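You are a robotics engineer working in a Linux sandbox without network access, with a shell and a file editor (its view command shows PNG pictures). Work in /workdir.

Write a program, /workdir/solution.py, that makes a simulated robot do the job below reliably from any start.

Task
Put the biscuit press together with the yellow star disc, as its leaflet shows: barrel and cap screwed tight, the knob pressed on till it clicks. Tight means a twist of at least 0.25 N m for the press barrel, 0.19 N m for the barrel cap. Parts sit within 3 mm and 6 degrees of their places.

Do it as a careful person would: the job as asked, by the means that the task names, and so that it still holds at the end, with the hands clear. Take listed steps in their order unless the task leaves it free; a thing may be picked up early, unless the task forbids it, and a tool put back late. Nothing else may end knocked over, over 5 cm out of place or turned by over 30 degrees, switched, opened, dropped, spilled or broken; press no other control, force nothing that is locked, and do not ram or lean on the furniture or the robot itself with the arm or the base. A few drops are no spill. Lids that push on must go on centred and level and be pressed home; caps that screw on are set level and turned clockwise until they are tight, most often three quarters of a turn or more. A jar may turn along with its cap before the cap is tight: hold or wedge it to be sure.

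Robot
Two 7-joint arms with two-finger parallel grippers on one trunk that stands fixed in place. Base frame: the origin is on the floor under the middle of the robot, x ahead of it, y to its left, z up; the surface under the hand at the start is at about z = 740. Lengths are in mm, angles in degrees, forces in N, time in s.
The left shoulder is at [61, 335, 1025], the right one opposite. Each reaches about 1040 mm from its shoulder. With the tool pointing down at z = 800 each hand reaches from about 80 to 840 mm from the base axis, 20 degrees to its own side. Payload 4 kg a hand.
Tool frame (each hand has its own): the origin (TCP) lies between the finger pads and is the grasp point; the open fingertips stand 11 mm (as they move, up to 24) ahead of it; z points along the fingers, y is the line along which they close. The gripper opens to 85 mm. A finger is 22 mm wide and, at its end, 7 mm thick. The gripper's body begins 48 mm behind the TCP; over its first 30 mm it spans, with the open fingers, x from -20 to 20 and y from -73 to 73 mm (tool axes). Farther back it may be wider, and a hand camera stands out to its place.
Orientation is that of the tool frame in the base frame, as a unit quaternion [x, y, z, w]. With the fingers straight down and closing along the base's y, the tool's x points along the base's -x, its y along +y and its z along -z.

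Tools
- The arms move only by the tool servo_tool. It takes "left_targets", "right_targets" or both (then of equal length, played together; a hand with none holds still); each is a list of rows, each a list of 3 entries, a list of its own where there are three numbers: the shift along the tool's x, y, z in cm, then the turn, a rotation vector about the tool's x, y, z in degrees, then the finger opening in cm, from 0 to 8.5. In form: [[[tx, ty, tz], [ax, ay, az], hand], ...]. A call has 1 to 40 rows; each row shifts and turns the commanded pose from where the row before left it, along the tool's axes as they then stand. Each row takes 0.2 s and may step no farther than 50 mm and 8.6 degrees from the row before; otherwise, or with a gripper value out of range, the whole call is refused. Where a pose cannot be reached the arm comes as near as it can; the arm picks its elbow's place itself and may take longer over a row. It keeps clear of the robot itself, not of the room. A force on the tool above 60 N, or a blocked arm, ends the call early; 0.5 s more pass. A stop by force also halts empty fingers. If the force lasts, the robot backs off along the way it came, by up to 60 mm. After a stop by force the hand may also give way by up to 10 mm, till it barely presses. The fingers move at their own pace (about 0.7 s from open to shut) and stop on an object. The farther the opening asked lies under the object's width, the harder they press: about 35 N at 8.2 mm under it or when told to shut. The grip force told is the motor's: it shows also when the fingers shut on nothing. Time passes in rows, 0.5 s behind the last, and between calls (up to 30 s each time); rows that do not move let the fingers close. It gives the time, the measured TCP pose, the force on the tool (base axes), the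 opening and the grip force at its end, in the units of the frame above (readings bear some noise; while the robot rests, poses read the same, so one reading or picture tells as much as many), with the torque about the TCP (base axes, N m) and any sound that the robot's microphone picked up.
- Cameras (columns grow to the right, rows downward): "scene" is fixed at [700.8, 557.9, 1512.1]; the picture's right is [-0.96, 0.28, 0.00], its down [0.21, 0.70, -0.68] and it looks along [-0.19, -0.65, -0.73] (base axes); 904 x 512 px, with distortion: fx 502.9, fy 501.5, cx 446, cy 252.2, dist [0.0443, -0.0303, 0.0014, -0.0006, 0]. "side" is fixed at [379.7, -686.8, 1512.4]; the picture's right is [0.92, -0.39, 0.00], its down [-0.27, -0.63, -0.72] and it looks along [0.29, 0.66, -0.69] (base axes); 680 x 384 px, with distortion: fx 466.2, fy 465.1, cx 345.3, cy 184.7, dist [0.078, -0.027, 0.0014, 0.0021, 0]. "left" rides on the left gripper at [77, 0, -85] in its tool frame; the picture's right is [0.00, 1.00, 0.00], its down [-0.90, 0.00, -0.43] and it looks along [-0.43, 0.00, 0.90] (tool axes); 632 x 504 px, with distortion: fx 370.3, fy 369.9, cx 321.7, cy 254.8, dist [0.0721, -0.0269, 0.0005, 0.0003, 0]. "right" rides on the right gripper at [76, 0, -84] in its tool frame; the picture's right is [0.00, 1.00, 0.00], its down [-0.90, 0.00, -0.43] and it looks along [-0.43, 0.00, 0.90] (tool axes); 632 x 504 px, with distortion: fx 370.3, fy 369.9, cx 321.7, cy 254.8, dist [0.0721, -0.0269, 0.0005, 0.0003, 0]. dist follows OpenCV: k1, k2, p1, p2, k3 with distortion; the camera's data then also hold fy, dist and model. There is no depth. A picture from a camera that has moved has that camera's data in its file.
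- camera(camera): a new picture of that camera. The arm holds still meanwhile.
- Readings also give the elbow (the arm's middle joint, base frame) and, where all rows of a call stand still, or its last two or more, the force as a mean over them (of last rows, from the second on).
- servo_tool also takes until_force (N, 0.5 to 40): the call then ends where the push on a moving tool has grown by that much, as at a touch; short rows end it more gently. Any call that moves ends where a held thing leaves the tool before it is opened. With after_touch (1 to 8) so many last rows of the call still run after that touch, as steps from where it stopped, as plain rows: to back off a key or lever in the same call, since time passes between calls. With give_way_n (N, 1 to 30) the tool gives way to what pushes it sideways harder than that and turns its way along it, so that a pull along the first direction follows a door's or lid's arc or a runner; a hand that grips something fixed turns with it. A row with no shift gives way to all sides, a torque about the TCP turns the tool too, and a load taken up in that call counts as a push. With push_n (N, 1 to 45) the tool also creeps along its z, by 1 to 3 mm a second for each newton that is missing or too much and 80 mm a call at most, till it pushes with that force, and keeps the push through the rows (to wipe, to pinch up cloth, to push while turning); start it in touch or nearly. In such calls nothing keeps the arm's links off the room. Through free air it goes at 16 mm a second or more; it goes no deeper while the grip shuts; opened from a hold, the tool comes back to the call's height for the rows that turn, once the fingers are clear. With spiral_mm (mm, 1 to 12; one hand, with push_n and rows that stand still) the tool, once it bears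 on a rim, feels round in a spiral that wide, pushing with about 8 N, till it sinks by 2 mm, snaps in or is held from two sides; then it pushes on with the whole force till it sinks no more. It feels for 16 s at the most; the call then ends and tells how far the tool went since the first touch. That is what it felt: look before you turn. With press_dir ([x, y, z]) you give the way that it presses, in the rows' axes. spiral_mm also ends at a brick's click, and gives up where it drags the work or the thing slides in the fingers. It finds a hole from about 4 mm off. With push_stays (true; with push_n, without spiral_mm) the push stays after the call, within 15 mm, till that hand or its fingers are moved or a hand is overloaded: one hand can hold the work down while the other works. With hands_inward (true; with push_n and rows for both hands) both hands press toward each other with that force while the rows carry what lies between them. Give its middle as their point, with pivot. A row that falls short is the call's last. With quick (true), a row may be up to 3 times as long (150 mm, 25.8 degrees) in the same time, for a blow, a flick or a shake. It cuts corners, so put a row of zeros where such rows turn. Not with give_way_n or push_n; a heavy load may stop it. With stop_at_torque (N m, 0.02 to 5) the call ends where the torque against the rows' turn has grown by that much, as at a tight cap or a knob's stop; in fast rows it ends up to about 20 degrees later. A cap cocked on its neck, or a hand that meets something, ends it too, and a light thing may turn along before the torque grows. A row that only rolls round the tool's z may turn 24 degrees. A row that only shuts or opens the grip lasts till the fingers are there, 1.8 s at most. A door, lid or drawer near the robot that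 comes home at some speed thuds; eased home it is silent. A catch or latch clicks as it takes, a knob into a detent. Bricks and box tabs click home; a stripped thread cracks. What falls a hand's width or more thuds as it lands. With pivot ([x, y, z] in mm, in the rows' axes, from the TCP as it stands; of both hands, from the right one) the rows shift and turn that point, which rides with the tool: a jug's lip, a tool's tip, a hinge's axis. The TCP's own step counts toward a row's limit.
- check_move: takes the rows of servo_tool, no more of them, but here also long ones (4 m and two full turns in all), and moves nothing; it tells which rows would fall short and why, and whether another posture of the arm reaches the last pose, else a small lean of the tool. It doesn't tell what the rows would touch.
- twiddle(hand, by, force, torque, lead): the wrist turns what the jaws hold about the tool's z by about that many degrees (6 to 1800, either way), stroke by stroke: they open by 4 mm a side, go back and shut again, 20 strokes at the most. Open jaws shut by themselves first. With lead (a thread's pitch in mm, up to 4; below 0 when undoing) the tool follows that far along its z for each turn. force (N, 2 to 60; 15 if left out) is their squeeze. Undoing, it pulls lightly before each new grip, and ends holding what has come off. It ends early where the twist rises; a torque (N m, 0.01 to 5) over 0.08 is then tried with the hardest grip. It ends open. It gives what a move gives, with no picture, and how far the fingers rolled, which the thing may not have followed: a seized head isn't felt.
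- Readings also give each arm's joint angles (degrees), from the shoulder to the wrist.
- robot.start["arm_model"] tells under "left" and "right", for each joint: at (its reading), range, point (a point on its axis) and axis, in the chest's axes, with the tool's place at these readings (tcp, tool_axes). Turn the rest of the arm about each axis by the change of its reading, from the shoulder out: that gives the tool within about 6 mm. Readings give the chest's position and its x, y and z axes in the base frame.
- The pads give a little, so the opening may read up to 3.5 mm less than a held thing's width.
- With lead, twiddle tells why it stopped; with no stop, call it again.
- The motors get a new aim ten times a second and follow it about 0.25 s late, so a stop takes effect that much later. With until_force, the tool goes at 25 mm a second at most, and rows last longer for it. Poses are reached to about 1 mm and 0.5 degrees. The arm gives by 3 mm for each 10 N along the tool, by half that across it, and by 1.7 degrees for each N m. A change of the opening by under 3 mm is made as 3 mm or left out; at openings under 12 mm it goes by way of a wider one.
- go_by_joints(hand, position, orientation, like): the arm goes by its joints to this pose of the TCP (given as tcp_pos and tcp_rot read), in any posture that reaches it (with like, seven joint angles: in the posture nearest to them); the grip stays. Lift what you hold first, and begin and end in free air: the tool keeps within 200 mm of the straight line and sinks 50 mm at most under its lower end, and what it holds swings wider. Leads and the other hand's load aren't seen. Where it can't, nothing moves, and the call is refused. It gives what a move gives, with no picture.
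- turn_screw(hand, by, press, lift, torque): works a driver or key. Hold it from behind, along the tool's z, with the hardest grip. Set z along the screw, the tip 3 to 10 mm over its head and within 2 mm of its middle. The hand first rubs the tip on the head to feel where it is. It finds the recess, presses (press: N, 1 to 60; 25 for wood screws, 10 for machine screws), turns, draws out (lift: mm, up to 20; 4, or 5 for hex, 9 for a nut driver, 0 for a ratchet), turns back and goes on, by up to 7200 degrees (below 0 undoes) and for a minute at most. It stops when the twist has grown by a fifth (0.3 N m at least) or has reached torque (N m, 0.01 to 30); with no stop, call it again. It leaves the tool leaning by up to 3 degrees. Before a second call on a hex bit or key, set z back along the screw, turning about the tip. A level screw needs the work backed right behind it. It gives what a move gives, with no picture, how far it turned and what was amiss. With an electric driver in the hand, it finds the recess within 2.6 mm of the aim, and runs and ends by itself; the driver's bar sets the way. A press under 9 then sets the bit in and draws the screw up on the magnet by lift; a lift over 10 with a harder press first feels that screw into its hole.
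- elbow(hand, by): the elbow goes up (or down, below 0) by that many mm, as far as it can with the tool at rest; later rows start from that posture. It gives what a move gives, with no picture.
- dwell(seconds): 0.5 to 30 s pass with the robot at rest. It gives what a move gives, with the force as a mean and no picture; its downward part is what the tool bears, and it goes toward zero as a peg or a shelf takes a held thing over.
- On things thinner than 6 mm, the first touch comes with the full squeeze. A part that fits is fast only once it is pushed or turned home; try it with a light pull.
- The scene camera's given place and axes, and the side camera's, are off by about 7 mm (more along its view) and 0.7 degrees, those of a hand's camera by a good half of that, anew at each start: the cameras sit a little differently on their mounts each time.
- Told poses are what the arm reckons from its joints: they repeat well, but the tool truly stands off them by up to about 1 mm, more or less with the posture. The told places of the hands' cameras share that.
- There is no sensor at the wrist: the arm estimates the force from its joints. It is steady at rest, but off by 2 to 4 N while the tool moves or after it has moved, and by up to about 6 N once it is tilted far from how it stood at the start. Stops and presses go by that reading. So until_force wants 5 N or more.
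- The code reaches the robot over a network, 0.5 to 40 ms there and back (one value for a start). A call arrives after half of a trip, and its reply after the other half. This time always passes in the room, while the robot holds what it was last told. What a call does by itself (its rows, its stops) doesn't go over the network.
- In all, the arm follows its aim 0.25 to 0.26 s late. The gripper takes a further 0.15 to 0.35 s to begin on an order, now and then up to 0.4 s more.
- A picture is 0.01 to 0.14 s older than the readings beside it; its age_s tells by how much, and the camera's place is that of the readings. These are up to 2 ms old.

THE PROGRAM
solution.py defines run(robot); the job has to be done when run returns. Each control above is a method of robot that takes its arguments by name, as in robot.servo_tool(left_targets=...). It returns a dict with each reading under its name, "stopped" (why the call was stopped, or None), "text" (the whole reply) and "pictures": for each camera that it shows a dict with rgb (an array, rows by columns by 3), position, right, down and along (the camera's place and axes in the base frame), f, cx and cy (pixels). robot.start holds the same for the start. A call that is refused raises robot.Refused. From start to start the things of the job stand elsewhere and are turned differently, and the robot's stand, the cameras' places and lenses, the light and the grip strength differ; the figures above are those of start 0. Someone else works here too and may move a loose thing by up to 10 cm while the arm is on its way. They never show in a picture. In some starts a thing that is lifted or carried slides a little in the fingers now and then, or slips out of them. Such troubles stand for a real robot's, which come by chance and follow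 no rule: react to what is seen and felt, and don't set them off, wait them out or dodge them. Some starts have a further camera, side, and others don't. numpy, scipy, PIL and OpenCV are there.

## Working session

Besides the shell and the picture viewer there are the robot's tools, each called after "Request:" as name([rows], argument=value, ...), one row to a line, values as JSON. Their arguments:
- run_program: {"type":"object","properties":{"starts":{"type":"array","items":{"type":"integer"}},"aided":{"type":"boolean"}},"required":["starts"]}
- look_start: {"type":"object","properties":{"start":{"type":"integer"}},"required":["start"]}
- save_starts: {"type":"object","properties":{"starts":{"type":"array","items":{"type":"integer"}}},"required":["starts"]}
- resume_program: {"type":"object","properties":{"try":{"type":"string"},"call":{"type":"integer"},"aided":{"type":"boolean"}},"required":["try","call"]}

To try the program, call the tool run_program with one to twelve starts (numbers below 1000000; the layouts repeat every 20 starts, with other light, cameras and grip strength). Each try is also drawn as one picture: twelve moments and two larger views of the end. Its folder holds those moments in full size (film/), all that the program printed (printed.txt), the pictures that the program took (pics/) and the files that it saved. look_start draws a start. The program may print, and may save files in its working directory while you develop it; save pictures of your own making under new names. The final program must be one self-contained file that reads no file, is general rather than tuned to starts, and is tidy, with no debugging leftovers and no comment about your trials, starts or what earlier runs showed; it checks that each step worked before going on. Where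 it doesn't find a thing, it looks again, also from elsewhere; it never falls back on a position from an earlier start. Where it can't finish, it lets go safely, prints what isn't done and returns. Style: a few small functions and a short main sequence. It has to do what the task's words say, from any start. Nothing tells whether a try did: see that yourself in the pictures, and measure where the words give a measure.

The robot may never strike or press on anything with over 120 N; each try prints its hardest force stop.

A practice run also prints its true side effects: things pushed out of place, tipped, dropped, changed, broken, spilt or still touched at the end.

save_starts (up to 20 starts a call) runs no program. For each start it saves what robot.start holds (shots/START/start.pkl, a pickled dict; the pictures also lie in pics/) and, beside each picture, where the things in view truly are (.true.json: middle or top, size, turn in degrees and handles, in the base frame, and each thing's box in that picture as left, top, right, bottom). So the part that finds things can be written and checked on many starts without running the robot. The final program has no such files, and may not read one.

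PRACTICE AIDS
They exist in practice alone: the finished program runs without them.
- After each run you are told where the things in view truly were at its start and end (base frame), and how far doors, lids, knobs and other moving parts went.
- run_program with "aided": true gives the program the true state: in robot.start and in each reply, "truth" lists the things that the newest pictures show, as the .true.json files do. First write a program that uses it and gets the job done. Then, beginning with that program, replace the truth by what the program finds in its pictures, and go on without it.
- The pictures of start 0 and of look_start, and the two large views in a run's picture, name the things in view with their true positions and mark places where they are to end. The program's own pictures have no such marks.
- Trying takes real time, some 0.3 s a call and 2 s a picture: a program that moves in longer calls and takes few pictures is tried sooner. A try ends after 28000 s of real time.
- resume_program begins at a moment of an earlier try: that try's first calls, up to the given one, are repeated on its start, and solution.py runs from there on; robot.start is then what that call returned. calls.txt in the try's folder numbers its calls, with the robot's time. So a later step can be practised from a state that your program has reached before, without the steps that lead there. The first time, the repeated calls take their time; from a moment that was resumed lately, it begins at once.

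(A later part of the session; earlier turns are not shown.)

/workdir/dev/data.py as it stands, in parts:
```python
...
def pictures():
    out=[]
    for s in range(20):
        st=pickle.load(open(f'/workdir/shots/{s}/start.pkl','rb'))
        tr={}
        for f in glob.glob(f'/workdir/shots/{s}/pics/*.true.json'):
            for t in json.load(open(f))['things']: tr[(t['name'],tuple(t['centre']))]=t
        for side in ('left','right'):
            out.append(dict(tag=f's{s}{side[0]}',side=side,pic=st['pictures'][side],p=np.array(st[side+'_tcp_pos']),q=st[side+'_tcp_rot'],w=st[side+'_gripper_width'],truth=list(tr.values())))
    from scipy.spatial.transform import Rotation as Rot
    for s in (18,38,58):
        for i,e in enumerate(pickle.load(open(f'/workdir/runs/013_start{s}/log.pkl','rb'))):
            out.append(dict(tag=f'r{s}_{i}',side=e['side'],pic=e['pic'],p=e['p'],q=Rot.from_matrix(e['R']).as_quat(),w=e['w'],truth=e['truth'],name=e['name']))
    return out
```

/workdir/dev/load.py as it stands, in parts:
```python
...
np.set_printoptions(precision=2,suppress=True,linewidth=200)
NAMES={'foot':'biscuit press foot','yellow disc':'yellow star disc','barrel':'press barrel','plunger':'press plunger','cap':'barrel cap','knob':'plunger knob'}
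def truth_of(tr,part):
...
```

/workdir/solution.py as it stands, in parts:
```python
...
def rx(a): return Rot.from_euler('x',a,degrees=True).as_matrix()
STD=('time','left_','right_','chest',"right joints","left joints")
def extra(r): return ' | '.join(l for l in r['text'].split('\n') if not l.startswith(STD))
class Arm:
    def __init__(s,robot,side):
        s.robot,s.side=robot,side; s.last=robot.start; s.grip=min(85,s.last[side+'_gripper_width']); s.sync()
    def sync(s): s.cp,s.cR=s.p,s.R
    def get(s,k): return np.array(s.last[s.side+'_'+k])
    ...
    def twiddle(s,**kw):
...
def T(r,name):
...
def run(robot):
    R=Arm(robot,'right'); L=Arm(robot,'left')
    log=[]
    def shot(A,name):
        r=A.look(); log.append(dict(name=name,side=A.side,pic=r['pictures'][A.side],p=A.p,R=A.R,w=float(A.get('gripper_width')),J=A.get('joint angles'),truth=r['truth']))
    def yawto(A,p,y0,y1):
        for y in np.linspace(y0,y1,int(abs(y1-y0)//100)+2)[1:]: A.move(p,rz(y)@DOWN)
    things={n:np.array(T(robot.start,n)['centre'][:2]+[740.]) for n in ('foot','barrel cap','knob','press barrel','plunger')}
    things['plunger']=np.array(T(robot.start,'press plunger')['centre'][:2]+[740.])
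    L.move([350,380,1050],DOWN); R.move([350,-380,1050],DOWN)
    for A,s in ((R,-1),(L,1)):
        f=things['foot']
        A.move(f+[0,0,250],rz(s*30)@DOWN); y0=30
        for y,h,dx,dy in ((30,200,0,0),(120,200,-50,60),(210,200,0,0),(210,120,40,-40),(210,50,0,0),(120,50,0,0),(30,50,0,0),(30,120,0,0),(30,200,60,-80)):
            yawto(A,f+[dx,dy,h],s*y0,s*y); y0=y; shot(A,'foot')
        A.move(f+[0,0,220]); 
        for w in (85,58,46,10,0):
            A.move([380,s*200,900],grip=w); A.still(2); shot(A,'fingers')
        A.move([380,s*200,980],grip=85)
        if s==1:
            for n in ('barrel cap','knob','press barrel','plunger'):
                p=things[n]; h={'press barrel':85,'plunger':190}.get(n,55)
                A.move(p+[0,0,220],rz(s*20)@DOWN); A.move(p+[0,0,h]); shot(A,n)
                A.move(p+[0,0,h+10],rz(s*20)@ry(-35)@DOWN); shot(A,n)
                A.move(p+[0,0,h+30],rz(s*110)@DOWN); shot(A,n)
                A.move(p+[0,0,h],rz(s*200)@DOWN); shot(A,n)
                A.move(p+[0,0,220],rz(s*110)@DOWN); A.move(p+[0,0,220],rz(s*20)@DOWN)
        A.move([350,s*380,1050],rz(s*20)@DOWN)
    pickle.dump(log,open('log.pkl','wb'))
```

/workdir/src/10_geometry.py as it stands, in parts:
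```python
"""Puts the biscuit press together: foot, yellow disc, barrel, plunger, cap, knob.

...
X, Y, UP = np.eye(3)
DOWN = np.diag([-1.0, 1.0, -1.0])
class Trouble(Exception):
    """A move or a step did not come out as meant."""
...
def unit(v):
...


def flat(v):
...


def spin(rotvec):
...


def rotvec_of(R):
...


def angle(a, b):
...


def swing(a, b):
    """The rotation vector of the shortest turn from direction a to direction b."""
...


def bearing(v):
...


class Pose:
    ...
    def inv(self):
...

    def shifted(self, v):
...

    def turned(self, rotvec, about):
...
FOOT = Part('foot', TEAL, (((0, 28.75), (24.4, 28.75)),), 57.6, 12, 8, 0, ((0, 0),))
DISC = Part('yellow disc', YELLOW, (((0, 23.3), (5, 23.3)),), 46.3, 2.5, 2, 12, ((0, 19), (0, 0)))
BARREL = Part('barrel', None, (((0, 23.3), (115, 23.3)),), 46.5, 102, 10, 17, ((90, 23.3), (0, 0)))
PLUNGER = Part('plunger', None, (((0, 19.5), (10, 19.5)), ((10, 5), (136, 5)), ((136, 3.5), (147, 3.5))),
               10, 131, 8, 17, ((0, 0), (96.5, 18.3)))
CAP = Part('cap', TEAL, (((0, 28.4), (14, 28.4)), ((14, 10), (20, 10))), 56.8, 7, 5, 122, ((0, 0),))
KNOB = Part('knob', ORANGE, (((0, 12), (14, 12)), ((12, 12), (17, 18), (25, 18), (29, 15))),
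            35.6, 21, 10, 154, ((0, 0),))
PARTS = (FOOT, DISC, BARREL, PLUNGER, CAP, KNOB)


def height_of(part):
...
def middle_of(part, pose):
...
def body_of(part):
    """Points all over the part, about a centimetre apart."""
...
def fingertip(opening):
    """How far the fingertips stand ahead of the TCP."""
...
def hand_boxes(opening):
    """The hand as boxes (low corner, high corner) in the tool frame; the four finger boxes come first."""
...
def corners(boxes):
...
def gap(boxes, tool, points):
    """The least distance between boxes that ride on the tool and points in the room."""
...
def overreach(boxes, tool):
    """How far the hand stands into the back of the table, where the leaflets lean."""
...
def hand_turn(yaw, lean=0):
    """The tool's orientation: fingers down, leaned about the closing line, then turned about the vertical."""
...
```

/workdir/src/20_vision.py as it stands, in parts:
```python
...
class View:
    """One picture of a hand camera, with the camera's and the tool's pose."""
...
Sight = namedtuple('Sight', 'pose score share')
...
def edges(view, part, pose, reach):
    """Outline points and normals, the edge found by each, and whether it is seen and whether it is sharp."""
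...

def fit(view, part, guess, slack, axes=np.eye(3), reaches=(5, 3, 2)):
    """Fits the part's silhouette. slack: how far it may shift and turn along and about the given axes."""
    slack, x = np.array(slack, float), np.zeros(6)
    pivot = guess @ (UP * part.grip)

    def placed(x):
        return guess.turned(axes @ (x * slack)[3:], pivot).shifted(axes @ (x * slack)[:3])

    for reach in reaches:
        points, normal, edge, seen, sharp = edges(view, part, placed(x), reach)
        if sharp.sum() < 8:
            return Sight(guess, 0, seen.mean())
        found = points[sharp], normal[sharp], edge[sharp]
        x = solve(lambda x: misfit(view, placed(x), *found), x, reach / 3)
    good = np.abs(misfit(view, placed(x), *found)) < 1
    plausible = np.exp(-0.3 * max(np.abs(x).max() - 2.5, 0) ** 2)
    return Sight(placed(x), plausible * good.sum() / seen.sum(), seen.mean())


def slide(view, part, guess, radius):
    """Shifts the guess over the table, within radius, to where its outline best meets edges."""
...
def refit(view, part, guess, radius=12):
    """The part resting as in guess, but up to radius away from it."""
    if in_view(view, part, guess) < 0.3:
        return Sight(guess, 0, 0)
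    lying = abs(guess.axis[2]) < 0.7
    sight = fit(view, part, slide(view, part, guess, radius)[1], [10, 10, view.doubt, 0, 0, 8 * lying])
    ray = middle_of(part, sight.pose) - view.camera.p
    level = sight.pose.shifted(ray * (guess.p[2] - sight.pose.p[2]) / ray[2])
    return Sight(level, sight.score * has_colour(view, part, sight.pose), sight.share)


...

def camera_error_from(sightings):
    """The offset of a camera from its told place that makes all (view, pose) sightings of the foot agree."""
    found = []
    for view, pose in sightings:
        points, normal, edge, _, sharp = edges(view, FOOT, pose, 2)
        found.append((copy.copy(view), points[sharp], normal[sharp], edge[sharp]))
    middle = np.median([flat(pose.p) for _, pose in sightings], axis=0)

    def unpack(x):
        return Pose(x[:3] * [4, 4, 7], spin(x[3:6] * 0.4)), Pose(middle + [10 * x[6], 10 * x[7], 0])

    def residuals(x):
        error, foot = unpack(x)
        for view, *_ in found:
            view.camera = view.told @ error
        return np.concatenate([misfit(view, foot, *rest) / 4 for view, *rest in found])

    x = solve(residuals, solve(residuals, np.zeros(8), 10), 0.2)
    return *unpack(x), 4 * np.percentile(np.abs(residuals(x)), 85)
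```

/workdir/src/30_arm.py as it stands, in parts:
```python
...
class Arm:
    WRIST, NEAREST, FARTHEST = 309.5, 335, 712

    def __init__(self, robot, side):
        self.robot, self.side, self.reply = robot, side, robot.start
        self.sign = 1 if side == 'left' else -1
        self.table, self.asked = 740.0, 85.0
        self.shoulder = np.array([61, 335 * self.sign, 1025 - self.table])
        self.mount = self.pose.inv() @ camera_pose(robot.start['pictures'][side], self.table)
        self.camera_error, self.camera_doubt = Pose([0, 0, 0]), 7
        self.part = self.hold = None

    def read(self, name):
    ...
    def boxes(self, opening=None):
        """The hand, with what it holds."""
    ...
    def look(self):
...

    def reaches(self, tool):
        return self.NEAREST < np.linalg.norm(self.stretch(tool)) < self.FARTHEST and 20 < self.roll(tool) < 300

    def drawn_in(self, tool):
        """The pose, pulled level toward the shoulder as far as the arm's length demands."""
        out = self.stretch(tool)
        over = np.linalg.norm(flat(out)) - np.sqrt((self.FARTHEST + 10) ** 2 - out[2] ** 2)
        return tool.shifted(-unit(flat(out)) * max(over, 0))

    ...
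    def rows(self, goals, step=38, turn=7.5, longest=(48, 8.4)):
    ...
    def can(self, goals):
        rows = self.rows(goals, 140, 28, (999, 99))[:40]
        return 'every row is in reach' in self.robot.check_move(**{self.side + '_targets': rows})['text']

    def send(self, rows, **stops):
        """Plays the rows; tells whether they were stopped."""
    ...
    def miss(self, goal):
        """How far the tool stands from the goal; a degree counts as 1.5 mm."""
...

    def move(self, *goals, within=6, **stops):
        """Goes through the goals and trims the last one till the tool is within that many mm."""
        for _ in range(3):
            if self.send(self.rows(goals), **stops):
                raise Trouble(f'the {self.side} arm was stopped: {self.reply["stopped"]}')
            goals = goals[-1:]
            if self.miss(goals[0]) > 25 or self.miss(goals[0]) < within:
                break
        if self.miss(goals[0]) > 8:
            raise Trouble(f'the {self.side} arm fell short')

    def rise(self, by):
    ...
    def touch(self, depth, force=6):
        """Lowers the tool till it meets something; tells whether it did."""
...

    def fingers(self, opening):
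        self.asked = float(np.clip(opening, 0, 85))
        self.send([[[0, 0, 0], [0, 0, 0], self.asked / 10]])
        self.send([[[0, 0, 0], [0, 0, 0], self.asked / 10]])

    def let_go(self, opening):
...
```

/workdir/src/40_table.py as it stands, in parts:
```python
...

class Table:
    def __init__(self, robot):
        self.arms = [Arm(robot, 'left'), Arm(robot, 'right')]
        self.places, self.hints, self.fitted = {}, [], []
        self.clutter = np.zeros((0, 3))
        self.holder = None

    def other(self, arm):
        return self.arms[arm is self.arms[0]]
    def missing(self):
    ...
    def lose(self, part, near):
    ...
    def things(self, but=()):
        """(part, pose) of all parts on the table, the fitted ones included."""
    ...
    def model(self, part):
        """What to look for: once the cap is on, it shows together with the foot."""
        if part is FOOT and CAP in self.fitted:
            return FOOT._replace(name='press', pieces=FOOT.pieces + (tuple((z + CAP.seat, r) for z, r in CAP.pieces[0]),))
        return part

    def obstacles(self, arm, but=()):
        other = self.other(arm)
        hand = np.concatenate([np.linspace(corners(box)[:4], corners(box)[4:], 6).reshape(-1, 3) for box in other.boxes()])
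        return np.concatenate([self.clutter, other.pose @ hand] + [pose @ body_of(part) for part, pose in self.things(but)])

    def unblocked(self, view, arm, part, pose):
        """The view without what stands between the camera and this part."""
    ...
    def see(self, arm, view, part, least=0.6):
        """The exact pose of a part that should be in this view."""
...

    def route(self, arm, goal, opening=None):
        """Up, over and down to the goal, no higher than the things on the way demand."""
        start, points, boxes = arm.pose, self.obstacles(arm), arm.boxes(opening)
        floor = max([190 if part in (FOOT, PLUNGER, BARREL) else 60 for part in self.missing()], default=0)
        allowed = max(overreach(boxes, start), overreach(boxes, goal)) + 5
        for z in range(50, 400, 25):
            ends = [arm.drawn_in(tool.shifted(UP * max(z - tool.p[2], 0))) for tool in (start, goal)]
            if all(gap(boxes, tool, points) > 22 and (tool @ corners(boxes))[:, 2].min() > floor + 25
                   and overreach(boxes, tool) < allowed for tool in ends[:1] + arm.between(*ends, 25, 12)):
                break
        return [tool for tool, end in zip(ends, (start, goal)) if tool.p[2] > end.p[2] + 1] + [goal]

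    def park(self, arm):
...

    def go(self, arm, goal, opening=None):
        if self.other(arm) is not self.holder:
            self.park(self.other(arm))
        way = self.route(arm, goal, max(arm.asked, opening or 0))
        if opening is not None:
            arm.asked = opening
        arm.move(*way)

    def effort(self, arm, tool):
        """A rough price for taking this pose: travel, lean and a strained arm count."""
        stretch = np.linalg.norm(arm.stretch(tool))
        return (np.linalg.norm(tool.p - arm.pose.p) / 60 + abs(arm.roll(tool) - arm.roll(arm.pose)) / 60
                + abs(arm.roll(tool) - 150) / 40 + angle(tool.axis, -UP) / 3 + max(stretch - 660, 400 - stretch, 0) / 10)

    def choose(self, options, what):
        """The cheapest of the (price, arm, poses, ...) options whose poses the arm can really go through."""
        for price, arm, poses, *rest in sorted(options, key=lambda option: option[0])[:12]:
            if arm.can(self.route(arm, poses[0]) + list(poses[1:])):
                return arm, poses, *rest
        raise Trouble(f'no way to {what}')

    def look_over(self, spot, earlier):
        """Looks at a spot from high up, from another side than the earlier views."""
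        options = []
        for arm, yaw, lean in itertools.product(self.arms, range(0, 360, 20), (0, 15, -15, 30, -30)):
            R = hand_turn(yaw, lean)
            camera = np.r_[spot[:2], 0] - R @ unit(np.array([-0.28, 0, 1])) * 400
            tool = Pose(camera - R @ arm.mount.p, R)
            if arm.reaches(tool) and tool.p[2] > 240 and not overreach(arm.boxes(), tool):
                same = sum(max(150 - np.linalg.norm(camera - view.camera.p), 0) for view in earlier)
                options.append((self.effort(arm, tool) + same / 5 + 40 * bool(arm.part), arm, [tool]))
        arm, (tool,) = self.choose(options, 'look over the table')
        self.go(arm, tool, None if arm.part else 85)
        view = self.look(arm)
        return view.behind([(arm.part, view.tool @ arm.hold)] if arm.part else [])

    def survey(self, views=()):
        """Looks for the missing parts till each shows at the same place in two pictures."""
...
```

View /workdir/runs/010_start5/film.png

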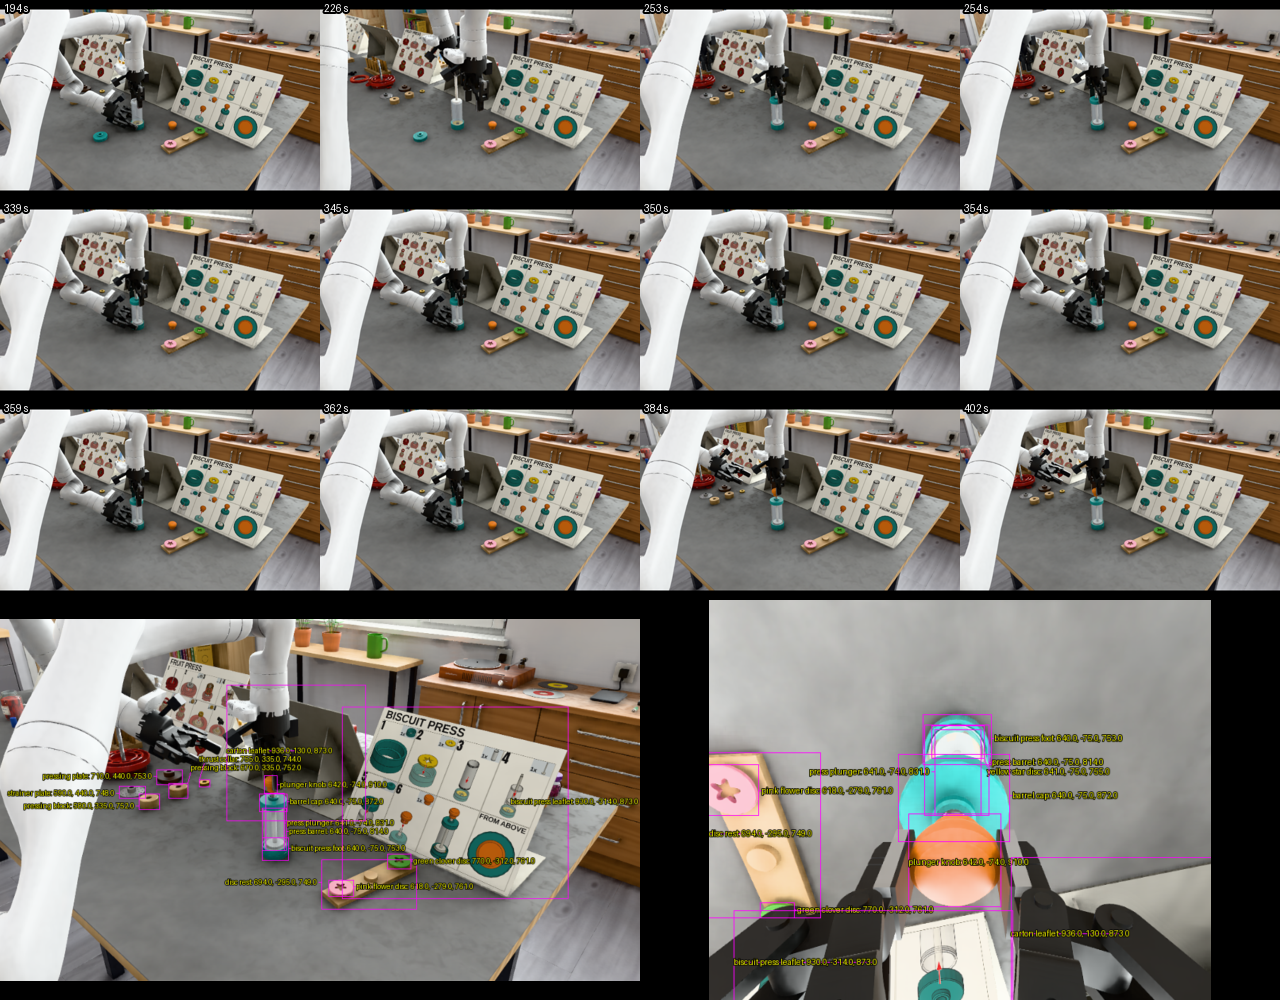

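```bash
cd /workdir && python3 - <<'E'
import re
def sub(f,a,b,n=1):
    s=open(f).read(); assert s.count(a)>=1,(f,a); open(f,'w').write(s.replace(a,b) if n==0 else s.replace(a,b,n))
g='src/10_geometry.py'; v='src/20_vision.py'; a='src/30_arm.py'; t='src/40_table.py'
sub(g,"46.3, 2.5, 2, 12,","46.3, 3.2, 2, 12,")
sub(v,"""    sight = fit(view, part, slide(view, part, guess, radius)[1], [10, 10, view.doubt, 0, 0, 8 * lying])
""","""    slack = [10, 10, view.doubt, 0, 0, 8 * lying]
    sight = fit(view, part, slide(view, part, guess, radius)[1], slack, reach=5 + view.doubt / 2)
""")
sub(v,"def fit(view, part, guess, slack, axes=np.eye(3), reaches=(5, 3, 2)):","def fit(view, part, guess, slack, axes=np.eye(3), reach=5):")
sub(v,"    for reach in reaches:\n","    for reach in [reach] * (reach > 5) + [5, 3, 2]:\n")
sub(v,"""        points, normal, edge, _, sharp = edges(view, FOOT, pose, 2)
""","""        points, normal, edge, _, sharp = edges(view, FOOT, fit(view, FOOT, pose, [10, 10, 10, 0, 0, 0], reach=9).pose, 2)
""")
sub(a,"WRIST, NEAREST, FARTHEST = 309.5, 335, 712","WRIST, NEAREST, FARTHEST = 309.5, 335, 724")
sub(a,"(self.FARTHEST + 10) ** 2","(self.FARTHEST + 3) ** 2")
sub(a,"""    def reaches(self, tool):""","""    def bend(self, tool):
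        \"\"\"The angle between forearm and tool, with the elbow up.\"\"\"
        out = self.stretch(tool)
        length = np.linalg.norm(out)
        droop = np.degrees(np.arccos(np.clip((314 ** 2 + length ** 2 - 420 ** 2) / (628 * length), -1, 1)))
        return angle(spin(unit(np.cross(UP, out)) * droop) @ out, tool.axis)

    def reaches(self, tool):""")
sub(t,"self.holder = None","self.together = False")
sub(t,"""        if part is FOOT and CAP in self.fitted:
            return FOOT._replace(name='press', pieces=FOOT.pieces + (tuple((z + CAP.seat, r) for z, r in CAP.pieces[0]),))
        return part
""","""        if part is not FOOT or BARREL not in self.fitted:
            return part
        cap = tuple((z + CAP.seat, r) for z, r in CAP.pieces[0])
        return FOOT._replace(name='press', pieces=FOOT.pieces + (cap,) * (CAP in self.fitted))
""")
sub(t,"""    def obstacles(self, arm, but=()):
        other = self.other(arm)
        hand = np.concatenate([np.linspace(corners(box)[:4], corners(box)[4:], 6).reshape(-1, 3) for box in other.boxes()])
        return np.concatenate([self.clutter, other.pose @ hand] + [pose @ body_of(part) for part, pose in self.things(but)])
""","""    def obstacles(self, but=()):
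        return np.concatenate([self.clutter] + [pose @ body_of(part) for part, pose in self.things(but)])
""")
sub(t,"""        start, points, boxes = arm.pose, self.obstacles(arm), arm.boxes(opening)
""","""        start, other, boxes = arm.pose, self.other(arm), arm.boxes(opening)
        hand = [np.linspace(corners(box)[:4], corners(box)[4:], 6).reshape(-1, 3) for box in other.boxes()]
        points = np.concatenate([self.obstacles(), other.pose @ np.concatenate(hand)])
""")
sub(t,"""    def go(self, arm, goal, opening=None):
        if self.other(arm) is not self.holder:
            self.park(self.other(arm))
""","""    def make_way(self, arm):
        if not self.together:
            self.park(self.other(arm))

    def go(self, arm, goal, opening=None):
        self.make_way(arm)
""")
s=open(t).read()
i=s.index("    def effort("); j=s.index("    def look_over(")
s=s[:i]+'''    def choose(self, options, what):
        """The cheapest of the (price, arm, poses, ...) options whose poses the arm can really go through."""
        for cost, arm, poses, *rest in sorted(options, key=lambda option: option[0])[:16]:
            if cost < np.inf:
                self.make_way(arm)
                if arm.can(self.route(arm, poses[0]) + list(poses[1:])):
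                    return arm, poses, *rest
        raise Trouble(f'there is no way to {what}')

'''+s[j:]
s=s.replace("options.append((self.effort(arm, tool) + same / 5","options.append((arm.effort(tool) + same / 5")
s=s.replace('''class Table:''','''def price(arm, tool, boxes, points):
    """The arm's effort for this pose, and more for coming near the points or the leaflets."""
    if not arm.reaches(tool) or (tool @ corners(boxes))[:, 2].min() < -0.5:
        return np.inf
    return arm.effort(tool) + 200 / (gap(boxes, tool, points) + 1) + overreach(boxes, tool) / 3


class Table:''')
open(t,'w').write(s)
sub(a,"""    def drawn_in(self, tool):""","""    def effort(self, tool):
        \"\"\"A rough price for taking this pose: travel, lean and joints near their ends count.\"\"\"
        stretch, roll, bend = np.linalg.norm(self.stretch(tool)), self.roll(tool), self.bend(tool)
        return (np.linalg.norm(tool.p - self.pose.p) / 100 + abs(roll - self.roll(self.pose)) / 80 + abs(roll - 150) / 40
                + angle(tool.axis, -UP) / 3 + max(stretch - 670, 400 - stretch, 0) / 10 + max(40 - bend, bend - 95, 0) / 2)

    def drawn_in(self, tool):""")
E
cat > src/50_handling.py <<'E'
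# ---------------------------------------------------------------- taking a part and putting it down

def stands(pose):
    return pose.axis[2] > 0.7


def grip_on(part, yaw, lean, height=None, over=None):
    """The tool's pose in the part's frame: fingers on both sides of the axis, leaned against it."""
    R = hand_turn(yaw, lean)
    return Pose(UP * (height or part.grip) - R[:, 2] * (fingertip(part.width) - (over or part.over)), R)


def grips_on(part, pose):
    """(extra price, grip) for all ways to take the part as it stands or lies."""
    if stands(pose):
        return [(0, grip_on(part, yaw, lean)) for yaw in range(0, 360, 10) for lean in (0, 8, -8, 16, -16, 26, -26)]
    shapes = [(part.grip, part.over)] if part is BARREL else [(70, 4), (45, 4)]
    grips = [(abs(lean) / 3 + abs(skew) / 2, grip_on(part, yaw + skew, lean, *shape)) for yaw, skew, lean, shape
             in itertools.product((0, 180), (0, 8, -8), (35, -35, 48, -48, 60, -60), shapes)]
    return grips + [(extra, END_FOR_END @ grip) for extra, grip in grips if part is BARREL]


def pick(table, part):
    """Takes the part off the table and gives the arm that holds it."""
    opening, points = min(part.width + (16 if part is DISC else 26), 85), table.obstacles([part])
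    options = []
    for arm, (extra, grip) in itertools.product(table.arms, grips_on(part, table.places[part])):
        tool = table.places[part] @ grip
        if not arm.part and tool.axis[2] < -0.3:
            cost = extra + price(arm, tool, hand_boxes(opening), points)
            options.append((cost, arm, [arm.drawn_in(tool.shifted(UP * 55)), tool], grip))
    arm, (above, _), grip = table.choose(options, f'take the {part.name}')
    table.go(arm, above, opening)
    tool = table.find(arm, part) @ grip
    arm.move(arm.drawn_in(tool.shifted(UP * 28)), within=2)
    arm.move(tool, step=5, within=1, until_force=10)
    again = table.find(arm, part, least=0.4) @ grip
    if arm.miss(again) > 5:
        raise Trouble(f'the {part.name} is not between the fingers')
    arm.fingers(part.width - 9)
    if not arm.grips(part.width):
        raise Trouble(f'the fingers did not close on the {part.name}')
    hold = arm.pose.inv() @ table.places.pop(part)
    hold = hold @ END_FOR_END if part is BARREL and hold.axis[2] > 0 else hold
    arm.part, arm.hold = part, hold.shifted(-Y * (hold @ (UP * part.grip))[1])
    arm.rise(25)
    return arm


def measure_hold(arm, view):
    """Finds how the part now sits in the fingers."""
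    part, tool = arm.part, view.tool
    held, best = tool @ arm.hold, Sight(None, 0, 0)
    for tilt, drop in itertools.product((0, 6, -6, 14, -14, 25, -25), (0, 6)):
        guess = held.turned(tool.R[:, 1] * tilt, held @ (UP * part.grip)).shifted(-UP * drop)
        sight = fit(view, part, guess, [4, 0.6, 4, 0.6, 5, 0.6], tool.R, reach=10)
        best = max(best, sight, key=lambda s: s.score)
        if best.score > 0.8:
            break
    if best.score < 0.4:
        raise Trouble(f'the {part.name} is not made out in the fingers')
    arm.hold = tool.inv() @ best.pose


def carrying(arm, spot, yaw):
    """The tool's pose that has the held part upright with its underside at the spot."""
    level = spin(swing(arm.hold.inv().R.T[:, 2], -UP))
    return Pose(spot, spin(UP * yaw) @ DOWN @ level @ arm.hold.R) @ arm.hold.inv()


def free_spots(table, but=()):
    """(price, spot) for bare spots in front of the robot, the roomiest first."""
    points = flat(table.obstacles(but))
    spots = [np.array([x, y, 0.0]) for x in range(380, 600, 20) for y in range(-200, 201, 20)]
    room = [np.linalg.norm(points - spot, axis=1).min(initial=150) for spot in spots]
    return sorted(((1500 / (r + 1) + np.linalg.norm(spot - [450, 0, 0]) / 30, spot) for r, spot in zip(room, spots)),
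                  key=lambda entry: entry[0])


def set_down(table, arm, spots):
    """Stands the held part upright on one of the (price, spot) entries."""
    part, points, options = arm.part, table.obstacles(), []
    for (extra, spot), yaw in itertools.product(spots, range(0, 360, 20)):
        tool = carrying(arm, spot + UP, yaw)
        options.append((extra + price(arm, tool, arm.boxes(), points), arm, [tool.shifted(UP * 25), tool], spot, yaw))
    _, (above, _), spot, yaw = table.choose(options, f'set the {part.name} down')
    table.go(arm, above)
    view = table.look(arm)
    if not arm.camera_doubt:
        measure_hold(arm, view)
    arm.move(carrying(arm, spot + UP * 18, yaw), within=1.5)
    arm.lower(1.5, 24)
    table.places[part] = Pose(flat((arm.pose @ arm.hold).p))
    arm.let_go(part.width + 24)
    arm.rise(45)


def fetch(table, part):
    """Gives an arm that holds the part upright; a part that lies is first stood on the table."""
    arm = next((arm for arm in table.arms if arm.part is part), None) or pick(table, part)
    if angle(arm.hold.axis, -UP) > 30:
        set_down(table, arm, free_spots(table)[:40:2])
        arm = pick(table, part)
    return arm


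E
cat > src/60_steps.py <<'E'
# ---------------------------------------------------------------- the steps

# entry: height of the part's underside where it meets the press; loose: where it comes to rest in the hand;
# top: height to be felt when it is home, with the fingers open by feeler; twist: N m to tighten it with.
Joint = namedtuple('Joint', 'entry loose top feeler twist')
JOINTS = {DISC: Joint(24.4, 23.6, 17, 0, 0), BARREL: Joint(24.4, 21.5, 132, 36, 0.38), PLUNGER: Joint(132, 17, 164, 0, 0),
          CAP: Joint(164, 127, 136, 36, 0.33), KNOB: Joint(164, 155, 183, 0, 0)}


def upright_at(table, arms, spot, opening, what):
    """An arm and a clear pose for it with the fingers straight down at the spot."""
    tools, points = [Pose(spot, hand_turn(yaw)) for yaw in range(0, 360, 15)], table.obstacles([FOOT] + table.fitted)
    arm, (tool,) = table.choose([(price(arm, tool, hand_boxes(opening), points), arm, [tool])
                                 for arm in arms for tool in tools], what)
    return arm, tool


def feel_table(table, arm):
    """Touches the bare table to learn its height as this arm reckons it."""
    _, tool = upright_at(table, [arm], free_spots(table)[0][1] + UP * 45, 0, 'feel the table')
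    table.go(arm, tool, 0)
    arm.lower(fingertip(0), 40)
    height = arm.pose.p[2] - fingertip(0)
    arm.rise(30)
    if abs(height) > 15:
        raise Trouble('the table is not felt where it is seen')
    arm.table += height


def holds_on_foot(table, spot, but):
    """Options to hold the foot from the side, low enough to leave the top to the other hand."""
    points, options = table.obstacles(but), []
    for arm, heading in itertools.product(table.arms, range(30, 150, 10)):
        R = hand_turn(180 - arm.sign * heading, 66)
        tool = Pose(spot + UP * 17.5 - 13 * R[:, 2], R)
        back = tool.shifted(-65 * tool.axis)
        cost = price(arm, tool, hand_boxes(76), points) + price(arm, back, hand_boxes(76), points)
        options.append((cost / 2, arm, [back, tool]))
    return options


def place_foot(table):
    """Stands the foot where both arms get at it and nothing is in their way."""
    spots = [(extra + min(option[0] for option in holds_on_foot(table, spot, [FOOT, DISC, BARREL])), spot)
             for extra, spot in free_spots(table, [FOOT])[:30]]
    set_down(table, fetch(table, FOOT), sorted(spots, key=lambda entry: entry[0])[:3])


def calibrate(table, arm):
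    """Learns how the hand's camera really sits, from views of the foot from all round."""
    sightings = []
    for roll, height, aside in ((60, 140, 60), (60, 55, 0), (150, 70, -35), (240, 55, 0), (240, 140, 60)):
        foot = table.places[FOOT].p
        R = hand_turn(bearing(foot - arm.shoulder) + arm.sign * roll)
        tool = Pose(foot + UP * height + R[:, 1] * aside, R)
        while gap(hand_boxes(85), tool, table.obstacles()) < 15:
            tool = tool.shifted(UP * 10)
        table.go(arm, tool, 85)
        view = table.look(arm)
        pose = table.see(arm, view, FOOT)
        sightings.append((table.unblocked(view, arm, FOOT, pose), pose))
    error, table.places[FOOT], residual = camera_error_from(sightings)
    if residual > 2.5:
        raise Trouble('the views of the foot do not agree')
    arm.camera_error, arm.camera_doubt = error, 0


def insert(table, part):
    """Lowers the part into the press, feeling round for the way in, and lets go of it there."""
    arm, joint, options = fetch(table, part), JOINTS[part], []
    foot, points = table.places[FOOT].p, table.obstacles([FOOT] + table.fitted)
    for yaw, side in itertools.product(range(0, 360, 15), (65, -65)):
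        home = carrying(arm, foot + UP * joint.loose, yaw)
        aside = carrying(arm, foot + UP * (joint.entry + 25), yaw).shifted(flat(home.R @ [-20, side, 0]))
        cost = price(arm, home, arm.boxes(), points) + price(arm, aside, arm.boxes(), points)
        options.append((cost, arm, [aside, home], yaw))
    _, (aside, _), yaw = table.choose(options, f'bring the {part.name} to the press')
    table.go(arm, aside)
    view = table.look(arm)
    measure_hold(arm, view)
    foot = table.see(arm, view, FOOT).p
    arm.move(carrying(arm, foot + UP * (joint.entry + 12), yaw), within=1)
    for hop in [0 * X] + [spin(UP * (a + 20 * r)) @ X * r for r in (1.3, 2.6) for a in range(0, 360, 60)]:
        start = carrying(arm, foot + hop + UP * (joint.entry + 3), yaw)
        arm.move(start, step=5, within=0.4, until_force=10)
        home = start.p[2] - 3 - (joint.entry - joint.loose)
        if arm.lower(home + 1.3, start.p[2] - home + 4):
            break
        arm.rise(start.p[2] - arm.pose.p[2])
    else:
        arm.rise(20)
        raise Trouble(f'the {part.name} does not go in')
    arm.rise(0.8)
    arm.let_go(part.width + 14)
    table.fitted.append(part)
    arm.rise(max(joint.entry - joint.loose, 40) if part is not PLUNGER else 40)


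def feel_top(table, part, force=6):
    """Presses on the top of the press and tells by how much it stands too high."""
    joint = JOINTS[part]
    level = joint.top + fingertip(joint.feeler)
    clear = max(joint.top, 164 * (PLUNGER in table.fitted), 24) + 40
    arm, tool = upright_at(table, table.arms, table.places[FOOT].p + UP * (clear + 24), 36, 'feel the press')
    table.go(arm, tool, 60)
    foot = table.find(arm, FOOT).p
    arm.asked = joint.feeler
    arm.move(Pose(foot + UP * (clear + 10), tool.R), within=1.5)
    arm.fingers(joint.feeler)
    arm.lower(level + 1, arm.pose.p[2] - level + 6)
    if force > 6:
        arm.touch(30, force)
    height = arm.pose.p[2] - level
    arm.rise(clear - joint.top)
    return height


def twist_tight(turner, holder, part):
    """Turns the part till it stops, then on in small steps till the holding hand feels the whole twist."""
    twist = JOINTS[part].twist
    for _ in range(4):
        start = turner.pose
        turner.reply = turner.robot.twiddle(hand=turner.side, by=1080, force=20, torque=twist - 0.05, lead=2.5)
        turner.asked = turner.opening
        turner.move(Pose(turner.pose.p, start.R), within=3)
        turner.fingers(0)
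        rest = holder.torque()
        felt = any(not turner.send([[[0, 0, 0], [0, 0, 0.75], 0]] * 2) and rest - holder.torque() > twist for _ in range(12))
        turner.fingers(part.width + 14)
        turner.move(Pose(turner.pose.p, start.R), within=3)
        if felt:
            return
    raise Trouble(f'the {part.name} does not get tight')


def screw(table, part):
    """One hand holds the foot while the other screws the part tight from above."""
    options, foot = [], table.places[FOOT].p
    height = JOINTS[part].top + (3 if part is BARREL else 7)
    for (cost, holder, poses), flip in itertools.product(holds_on_foot(table, foot, [FOOT] + table.fitted), (45, 225)):
        turner, yaw = table.other(holder), bearing(poses[1].axis) + flip
        sweep = [Pose(foot + UP * height, hand_turn(yaw - by)) for by in (0, 50, 100)]
        cost += max(price(turner, tool, hand_boxes(72), table.obstacles([FOOT] + table.fitted)) for tool in sweep)
        options.append((cost, holder, poses, sweep[0]))
    holder, (back, side), top = table.choose(options, f'hold the foot for the {part.name}')
    turner = table.other(holder)
    table.go(turner, top.shifted(UP * 75), 76)
    top = top.shifted(table.find(turner, FOOT).p - foot)
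    table.together = True
    table.go(holder, back, 76)
    side = side.shifted(table.find(holder, FOOT).p - foot)
    holder.move(side, step=8, within=0.8, until_force=12)
    holder.fingers(0)
    if not holder.grips(FOOT.width):
        raise Trouble('the fingers did not close on the foot')
    turner.move(top.shifted(UP * 40), within=2)
    turner.move(top, step=6, within=0.5, until_force=10)
    twist_tight(turner, holder, part)
    withdraw(table)


def withdraw(table):
    """Opens the empty hands and draws them back along their fingers, the upper one first."""
    for arm in sorted(table.arms, key=lambda arm: -arm.pose.p[2]):
        if arm.part and not arm.grips(arm.part.width):
            table.lose(arm.part, arm.pose.p)
            arm.part = None
        if arm.pose.p[2] < 230:
            if not arm.part:
                arm.let_go(max(arm.asked, arm.opening + 14))
            arm.send(arm.rows([arm.drawn_in(arm.pose.shifted(65 * (UP if arm.part else -arm.pose.axis)))], step=20))
    table.together = False


def fasten(table, part):
    """Makes the part fast in the way that it takes, and feels that it is home."""
    if JOINTS[part].twist:
        screw(table, part)
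    off = feel_top(table, part, 26 if part is KNOB else 6)
    if abs(off) > 2:
        raise Trouble(f'the {part.name} stands {off:.0f} mm off its place')


def attempt(table, step, *arguments):
    """Does a step; after a trouble it draws back, finds everything anew and tries again."""
    for left in range(6, -1, -1):
        try:
            if table.missing():
                table.survey()
            return step(table, *arguments)
        except (Trouble, table.arms[0].robot.Refused) as trouble:
            if not left:
                raise Trouble(trouble)
            print(f'Trying again: {trouble}.')
            withdraw(table)


def run(robot):
    table = Table(robot)
    try:
        table.survey([View(robot.start['pictures'][arm.side], arm) for arm in table.arms])
        for arm in table.arms:
            attempt(table, feel_table, arm)
        attempt(table, place_foot)
        for arm in table.arms:
            attempt(table, calibrate, arm)
        for part in PARTS[1:]:
            attempt(table, insert, part)
            attempt(table, fasten, part)
        print('The press is put together.')
    except Trouble as trouble:
        print(f'Not finished: {trouble}.')
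        withdraw(table)
    for arm in table.arms:
        table.park(arm)
E
python3 - <<'E'
def sub(f,a,b,n=1):
    s=open(f).read(); assert s.count(a)>=1,(f,a); open(f,'w').write(s.replace(a,b) if n==0 else s.replace(a,b,n))
import os; os.chdir('/workdir')
g='src/10_geometry.py'; v='src/20_vision.py'; a='src/30_arm.py'; t='src/40_table.py'; h='src/50_handling.py'
sub(g,"PARTS = (FOOT, DISC, BARREL, PLUNGER, CAP, KNOB)\n","PARTS = (FOOT, DISC, BARREL, PLUNGER, CAP, KNOB)\nEND_FOR_END = Pose(UP * 115, spin(X * 180))\n")
sub(a,"def move(self, *goals, within=6, **stops):","def move(self, *goals, within=6, step=38, **stops):")
sub(a,"if self.send(self.rows(goals), **stops):","if self.send(self.rows(goals, step), **stops):")
sub(a,'''    def fingers(self, opening):''','''    def lower(self, expected, depth):
        """Lowers the tool till it bears, twice if it stops over the expected height; tells whether it got there."""
        end = self.pose.p[2] - depth
        self.touch(depth)
        if self.pose.p[2] > expected:
            self.touch(self.pose.p[2] - end)
        return self.pose.p[2] <= expected

    def torque(self):
        """The twist about the vertical that the tool bears at rest."""
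        self.reply = self.robot.dwell(seconds=0.5)
        return self.read('ft_torque')[2]

    def fingers(self, opening):''')
sub(t,'''    def route(self, arm, goal, opening=None):''','''    def find(self, arm, part, least=0.6):
        return self.see(arm, self.look(arm), part, least)

    def route(self, arm, goal, opening=None):''')
sub(h,'''    level = spin(swing(arm.hold.inv().R.T[:, 2], -UP))
    return Pose(spot, spin(UP * yaw) @ DOWN @ level @ arm.hold.R) @ arm.hold.inv()
''','''    R = hand_turn(yaw) @ spin(swing(arm.hold.axis, -UP))
    return Pose(spot - R @ arm.hold.p, R)
''')
sub(h,"arm.lower(1.5, 24)","arm.lower(arm.pose.p[2] - 16, 24)")
sub('src/60_steps.py',"arm.lower(fingertip(0), 40)","arm.lower(fingertip(0) + 2, 40)")
E
cat > dev/footer.py <<'E'


# ================= development logging (not part of the final program) =================
import time as _time, pickle as _pickle, traceback as _tb
np.set_printoptions(precision=1, suppress=True, linewidth=220)
_NAMES={'foot':'biscuit press foot','press':'biscuit press foot','yellow disc':'yellow star disc','barrel':'press barrel','plunger':'press plunger','cap':'barrel cap','knob':'plunger knob'}
class _D: t=0; truth=[]; log=None; views=[]; depth=0; n=0; calls=0; table=None
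def _L(*a):
    if _D.log is None: _D.log=open('log.txt','w')
    print('%6.1f c%d'%(_D.t,_D.calls),'  '*_D.depth,*a,file=_D.log,flush=True)
def _tr(part):
    for t in _D.truth:
        if t['name']==_NAMES[part.name]: return t
def _cmp(part,pose):
    t=_tr(part)
    if not t: return ''
    p=[q for q in PARTS if _NAMES[q.name]==t['name']][0]
    return 'err %s true %s tilt %s yaw %s'%(middle_of(p,pose)+UP*740-t['centre'],t['centre'],t['tilt'],t['yaw'])
def _ps(p): return '%s yaw %.0f lean %.1f'%(p.p,bearing(spin(swing(p.axis,-UP))@-p.R[:,0]),angle(p.axis,-UP))
_STD=('time','left_','right_','chest','right joints','left joints')
def _extra(r): return ' | '.join(l for l in r['text'].split('\n') if not l.startswith(_STD))[:400]
class _Robot:
    def __init__(s,r): s._r=r; s.start=r.start; s.Refused=r.Refused
    def __getattr__(s,k):
        f=getattr(s._r,k)
        def g(**kw):
            try: r=f(**kw)
            except s.Refused as e: _L('REFUSED',k,e); raise
            _D.calls+=1
            if 'time' in r: _D.t=r['time']
            if k=='camera':
                _D.truth=r.get('truth') or []
                if isinstance(_D.truth,dict): _D.truth=_D.truth['things']
            elif k=='check_move':
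                if 'every row is in reach' not in r['text']: _L('check',list(kw)[0][:1],r['text'].replace('\n',' ')[:260])
            else:
                sd='left' if 'left_targets' in kw or kw.get('hand')=='left' else 'right'
                if k=='dwell': _L('dwell T',r['left_ft_torque'],r['right_ft_torque'],'F',r['left_wrist_force'],r['right_wrist_force'],_extra(r))
                else:
                    p=Pose(np.array(r[sd+'_tcp_pos'])-UP*740,Rotation.from_quat(r[sd+'_tcp_rot']).as_matrix())
                    _L('.',sd[0].upper(),k[:5],len(kw.get(sd+'_targets',[])),{a:b for a,b in kw.items() if 'targets' not in a and a!='hand'} or '',_ps(p),'w',r[sd+'_gripper_width'],'F',r[sd+'_wrist_force'],'J',np.array(r[sd+'_joint angles']).round().astype(int),_extra(r).replace('the force on the tool changed by as much as was asked; the commanded pose now','force')[:300])
            return r
        return g
def _wrap(owner,name,before=None,after=None):
    f=owner[name] if isinstance(owner,dict) else getattr(owner,name)
    def g(*a,**k):
        if before: _L('>',name,before(*a,**k))
        _D.depth+=bool(before)
        try: r=f(*a,**k)
        except Trouble as e:
            if not hasattr(e,'seen'): e.seen=1; _L('TROUBLE in',name,e)
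            raise
        finally: _D.depth-=bool(before)
        if after:
            m=after(r,*a,**k)
            if m is not None: _L('=',name,m)
        return r
    if isinstance(owner,dict): owner[name]=g
    else: setattr(owner,name,g)
def _nm(*a,**k): return ' '.join(getattr(x,'name',getattr(x,'side','')) for x in a if isinstance(x,(Part,Arm)))
_G=globals()
for _n in ('pick','set_down','feel_table','place_foot','calibrate','insert','screw','withdraw','fasten'): _wrap(_G,_n,_nm)
_wrap(_G,'feel_top',_nm,lambda r,*a:'%.1f'%r)
_wrap(Table,'survey',_nm,lambda r,t,*a:'; '.join('%s %s ax %s'%(p.name,q.p,q.axis) for p,q in t.places.items())+' clutter %d'%len(t.clutter))
_wrap(Table,'lose',None,lambda r,t,p,near:'LOST %s %s'%(p.name,near))
_wrap(Table,'see',None,lambda r,t,arm,v,p,*a:'%s %s score %.2f share %.2f %s'%(p.name,r.p,_D.last.score,_D.last.share,_cmp(p,r)))
def _keep(r,*a): _D.last=r
_wrap(_G,'refit',None,_keep)
def _keepfit(r,*a,**k): _D.fits.append(r.score)
_D.fits=[]
_wrap(_G,'fit',None,_keepfit)
def _mh0(arm,v): _D.fits=[]; _D.h0=arm.hold; return ''
_wrap(_G,'measure_hold',_mh0,lambda r,arm,v:'%s moved %s (underside %s) turned %s scores %s %s'%(arm.part.name,arm.hold@(UP*arm.part.grip)-_D.h0@(UP*arm.part.grip),arm.hold.p-_D.h0.p,swing(_D.h0.axis,arm.hold.axis),' '.join('%.2f'%x for x in _D.fits),_cmp(arm.part,v.tool@arm.hold)))
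_wrap(_G,'camera_error_from',None,lambda r,*a:'%s %s foot %s res %.2f'%(r[0].p,np.round(rotvec_of(r[0].R),2).tolist(),r[1].p,r[2]))
_View=View.__init__
def _view(self,picture,arm):
    _View(self,picture,arm)
    t=_D.table
    e=dict(n=len(_D.views),call=_D.calls,side=arm.side,pic={k:v for k,v in picture.items() if k!='rgb'},png=cv2.imencode('.png',picture['rgb'])[1].tobytes(),table=arm.table,w=arm.opening,error=(arm.camera_error.p,arm.camera_error.R),mount=(arm.mount.p,arm.mount.R),doubt=arm.camera_doubt,truth=_D.truth,part=arm.part and arm.part.name,hold=arm.part and (arm.hold.p,arm.hold.R),places={p.name:(q.p,q.R) for p,q in t.places.items()},fitted=[p.name for p in t.fitted])
    _D.views.append(e); _L('view',e['n'],arm.side)
View.__init__=_view
_Table=Table.__init__
def _table(self,robot): _Table(self,robot); _D.table=self
Table.__init__=_table
_run=run
def run(robot):
    t0=_time.process_time()
    try: _run(_Robot(robot))
    except Exception: _L(_tb.format_exc()); print(_tb.format_exc()[-700:])
    finally:
        _pickle.dump(_D.views,open('views.pkl','wb')); print('t=%.0f calls=%d views=%d cpu=%.0f'%(_D.t,_D.calls,len(_D.views),_time.process_time()-t0))
E
cat > dev/build.sh <<'E'
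#!/bin/bash
# build.sh [final] [extra.py]: concatenates the pieces into solution.py
cd /workdir
cat src/[0-9]*.py > solution.py
if [ "$1" != final ]; then cat dev/footer.py "$@" >> solution.py; fi
python3 -c "import solution" && wc -l solution.py; rm -rf __pycache__
E
chmod +x dev/build.sh; dev/build.sh; python3 -m pyflakes solution.py 2>/dev/null | head
```

```text
1190 solution.py
```

Request:
run_program(starts=[5], aided=true)

```text
start 5: the program ran to its end; ended at 153 s after 98 calls; force stops 0; side effects: bp barrel is still touched; picture: runs/014_start5/film.png
truly, at the start (base frame, mm): biscuit press foot middle [638.0, -73.0, 752.0], turned -77.0 degrees; yellow star disc middle [694.0, -295.0, 761.0], turned 78.0 degrees; press plunger middle [778.0, 93.0, 813.0], turned -135.0 degrees; press barrel middle [494.0, -139.0, 763.0], turned -30.0 degrees; barrel cap middle [479.0, -22.0, 750.0], turned -105.0 degrees; plunger knob middle [733.0, -197.0, 754.0], turned -58.0 degrees; pressing block middle [580.0, 335.0, 752.0], turned 90.0 degrees; pink flower disc middle [618.0, -279.0, 761.0], turned 78.0 degrees; pressing block middle [670.0, 335.0, 752.0], turned 90.0 degrees; disc rest middle [694.0, -295.0, 749.0], turned 168.0 degrees
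truly, at the end (base frame, mm): biscuit press foot middle [379.0, 117.0, 752.0], turned -57.0 degrees; yellow star disc middle [380.0, 117.0, 754.0], turned 123.0 degrees; press plunger middle [778.0, 93.0, 813.0], turned -135.0 degrees; press barrel middle [349.0, -378.0, 978.0], turned 59.0 degrees; barrel cap middle [479.0, -22.0, 750.0], turned -105.0 degrees; plunger knob middle [733.0, -197.0, 754.0], turned -58.0 degrees; pressing block middle [580.0, 335.0, 752.0], turned 90.0 degrees; strainer plate middle [590.0, 440.0, 748.0], turned 90.0 degrees; pink flower disc middle [618.0, -279.0, 761.0], turned 78.0 degrees; pressing block middle [670.0, 335.0, 752.0], turned 90.0 degrees
Trying again: there is no way to set the barrel down.
Trying again: there is no way to set the barrel down.
Trying again: there is no way to set the barrel down.
Trying again: there is no way to set the barrel down.
Trying again: there is no way to set the barrel down.
Trying again: there is no way to set the barrel down.
Not finished: there is no way to set the barrel down.
t=153 calls=98 views=23 cpu=15
```

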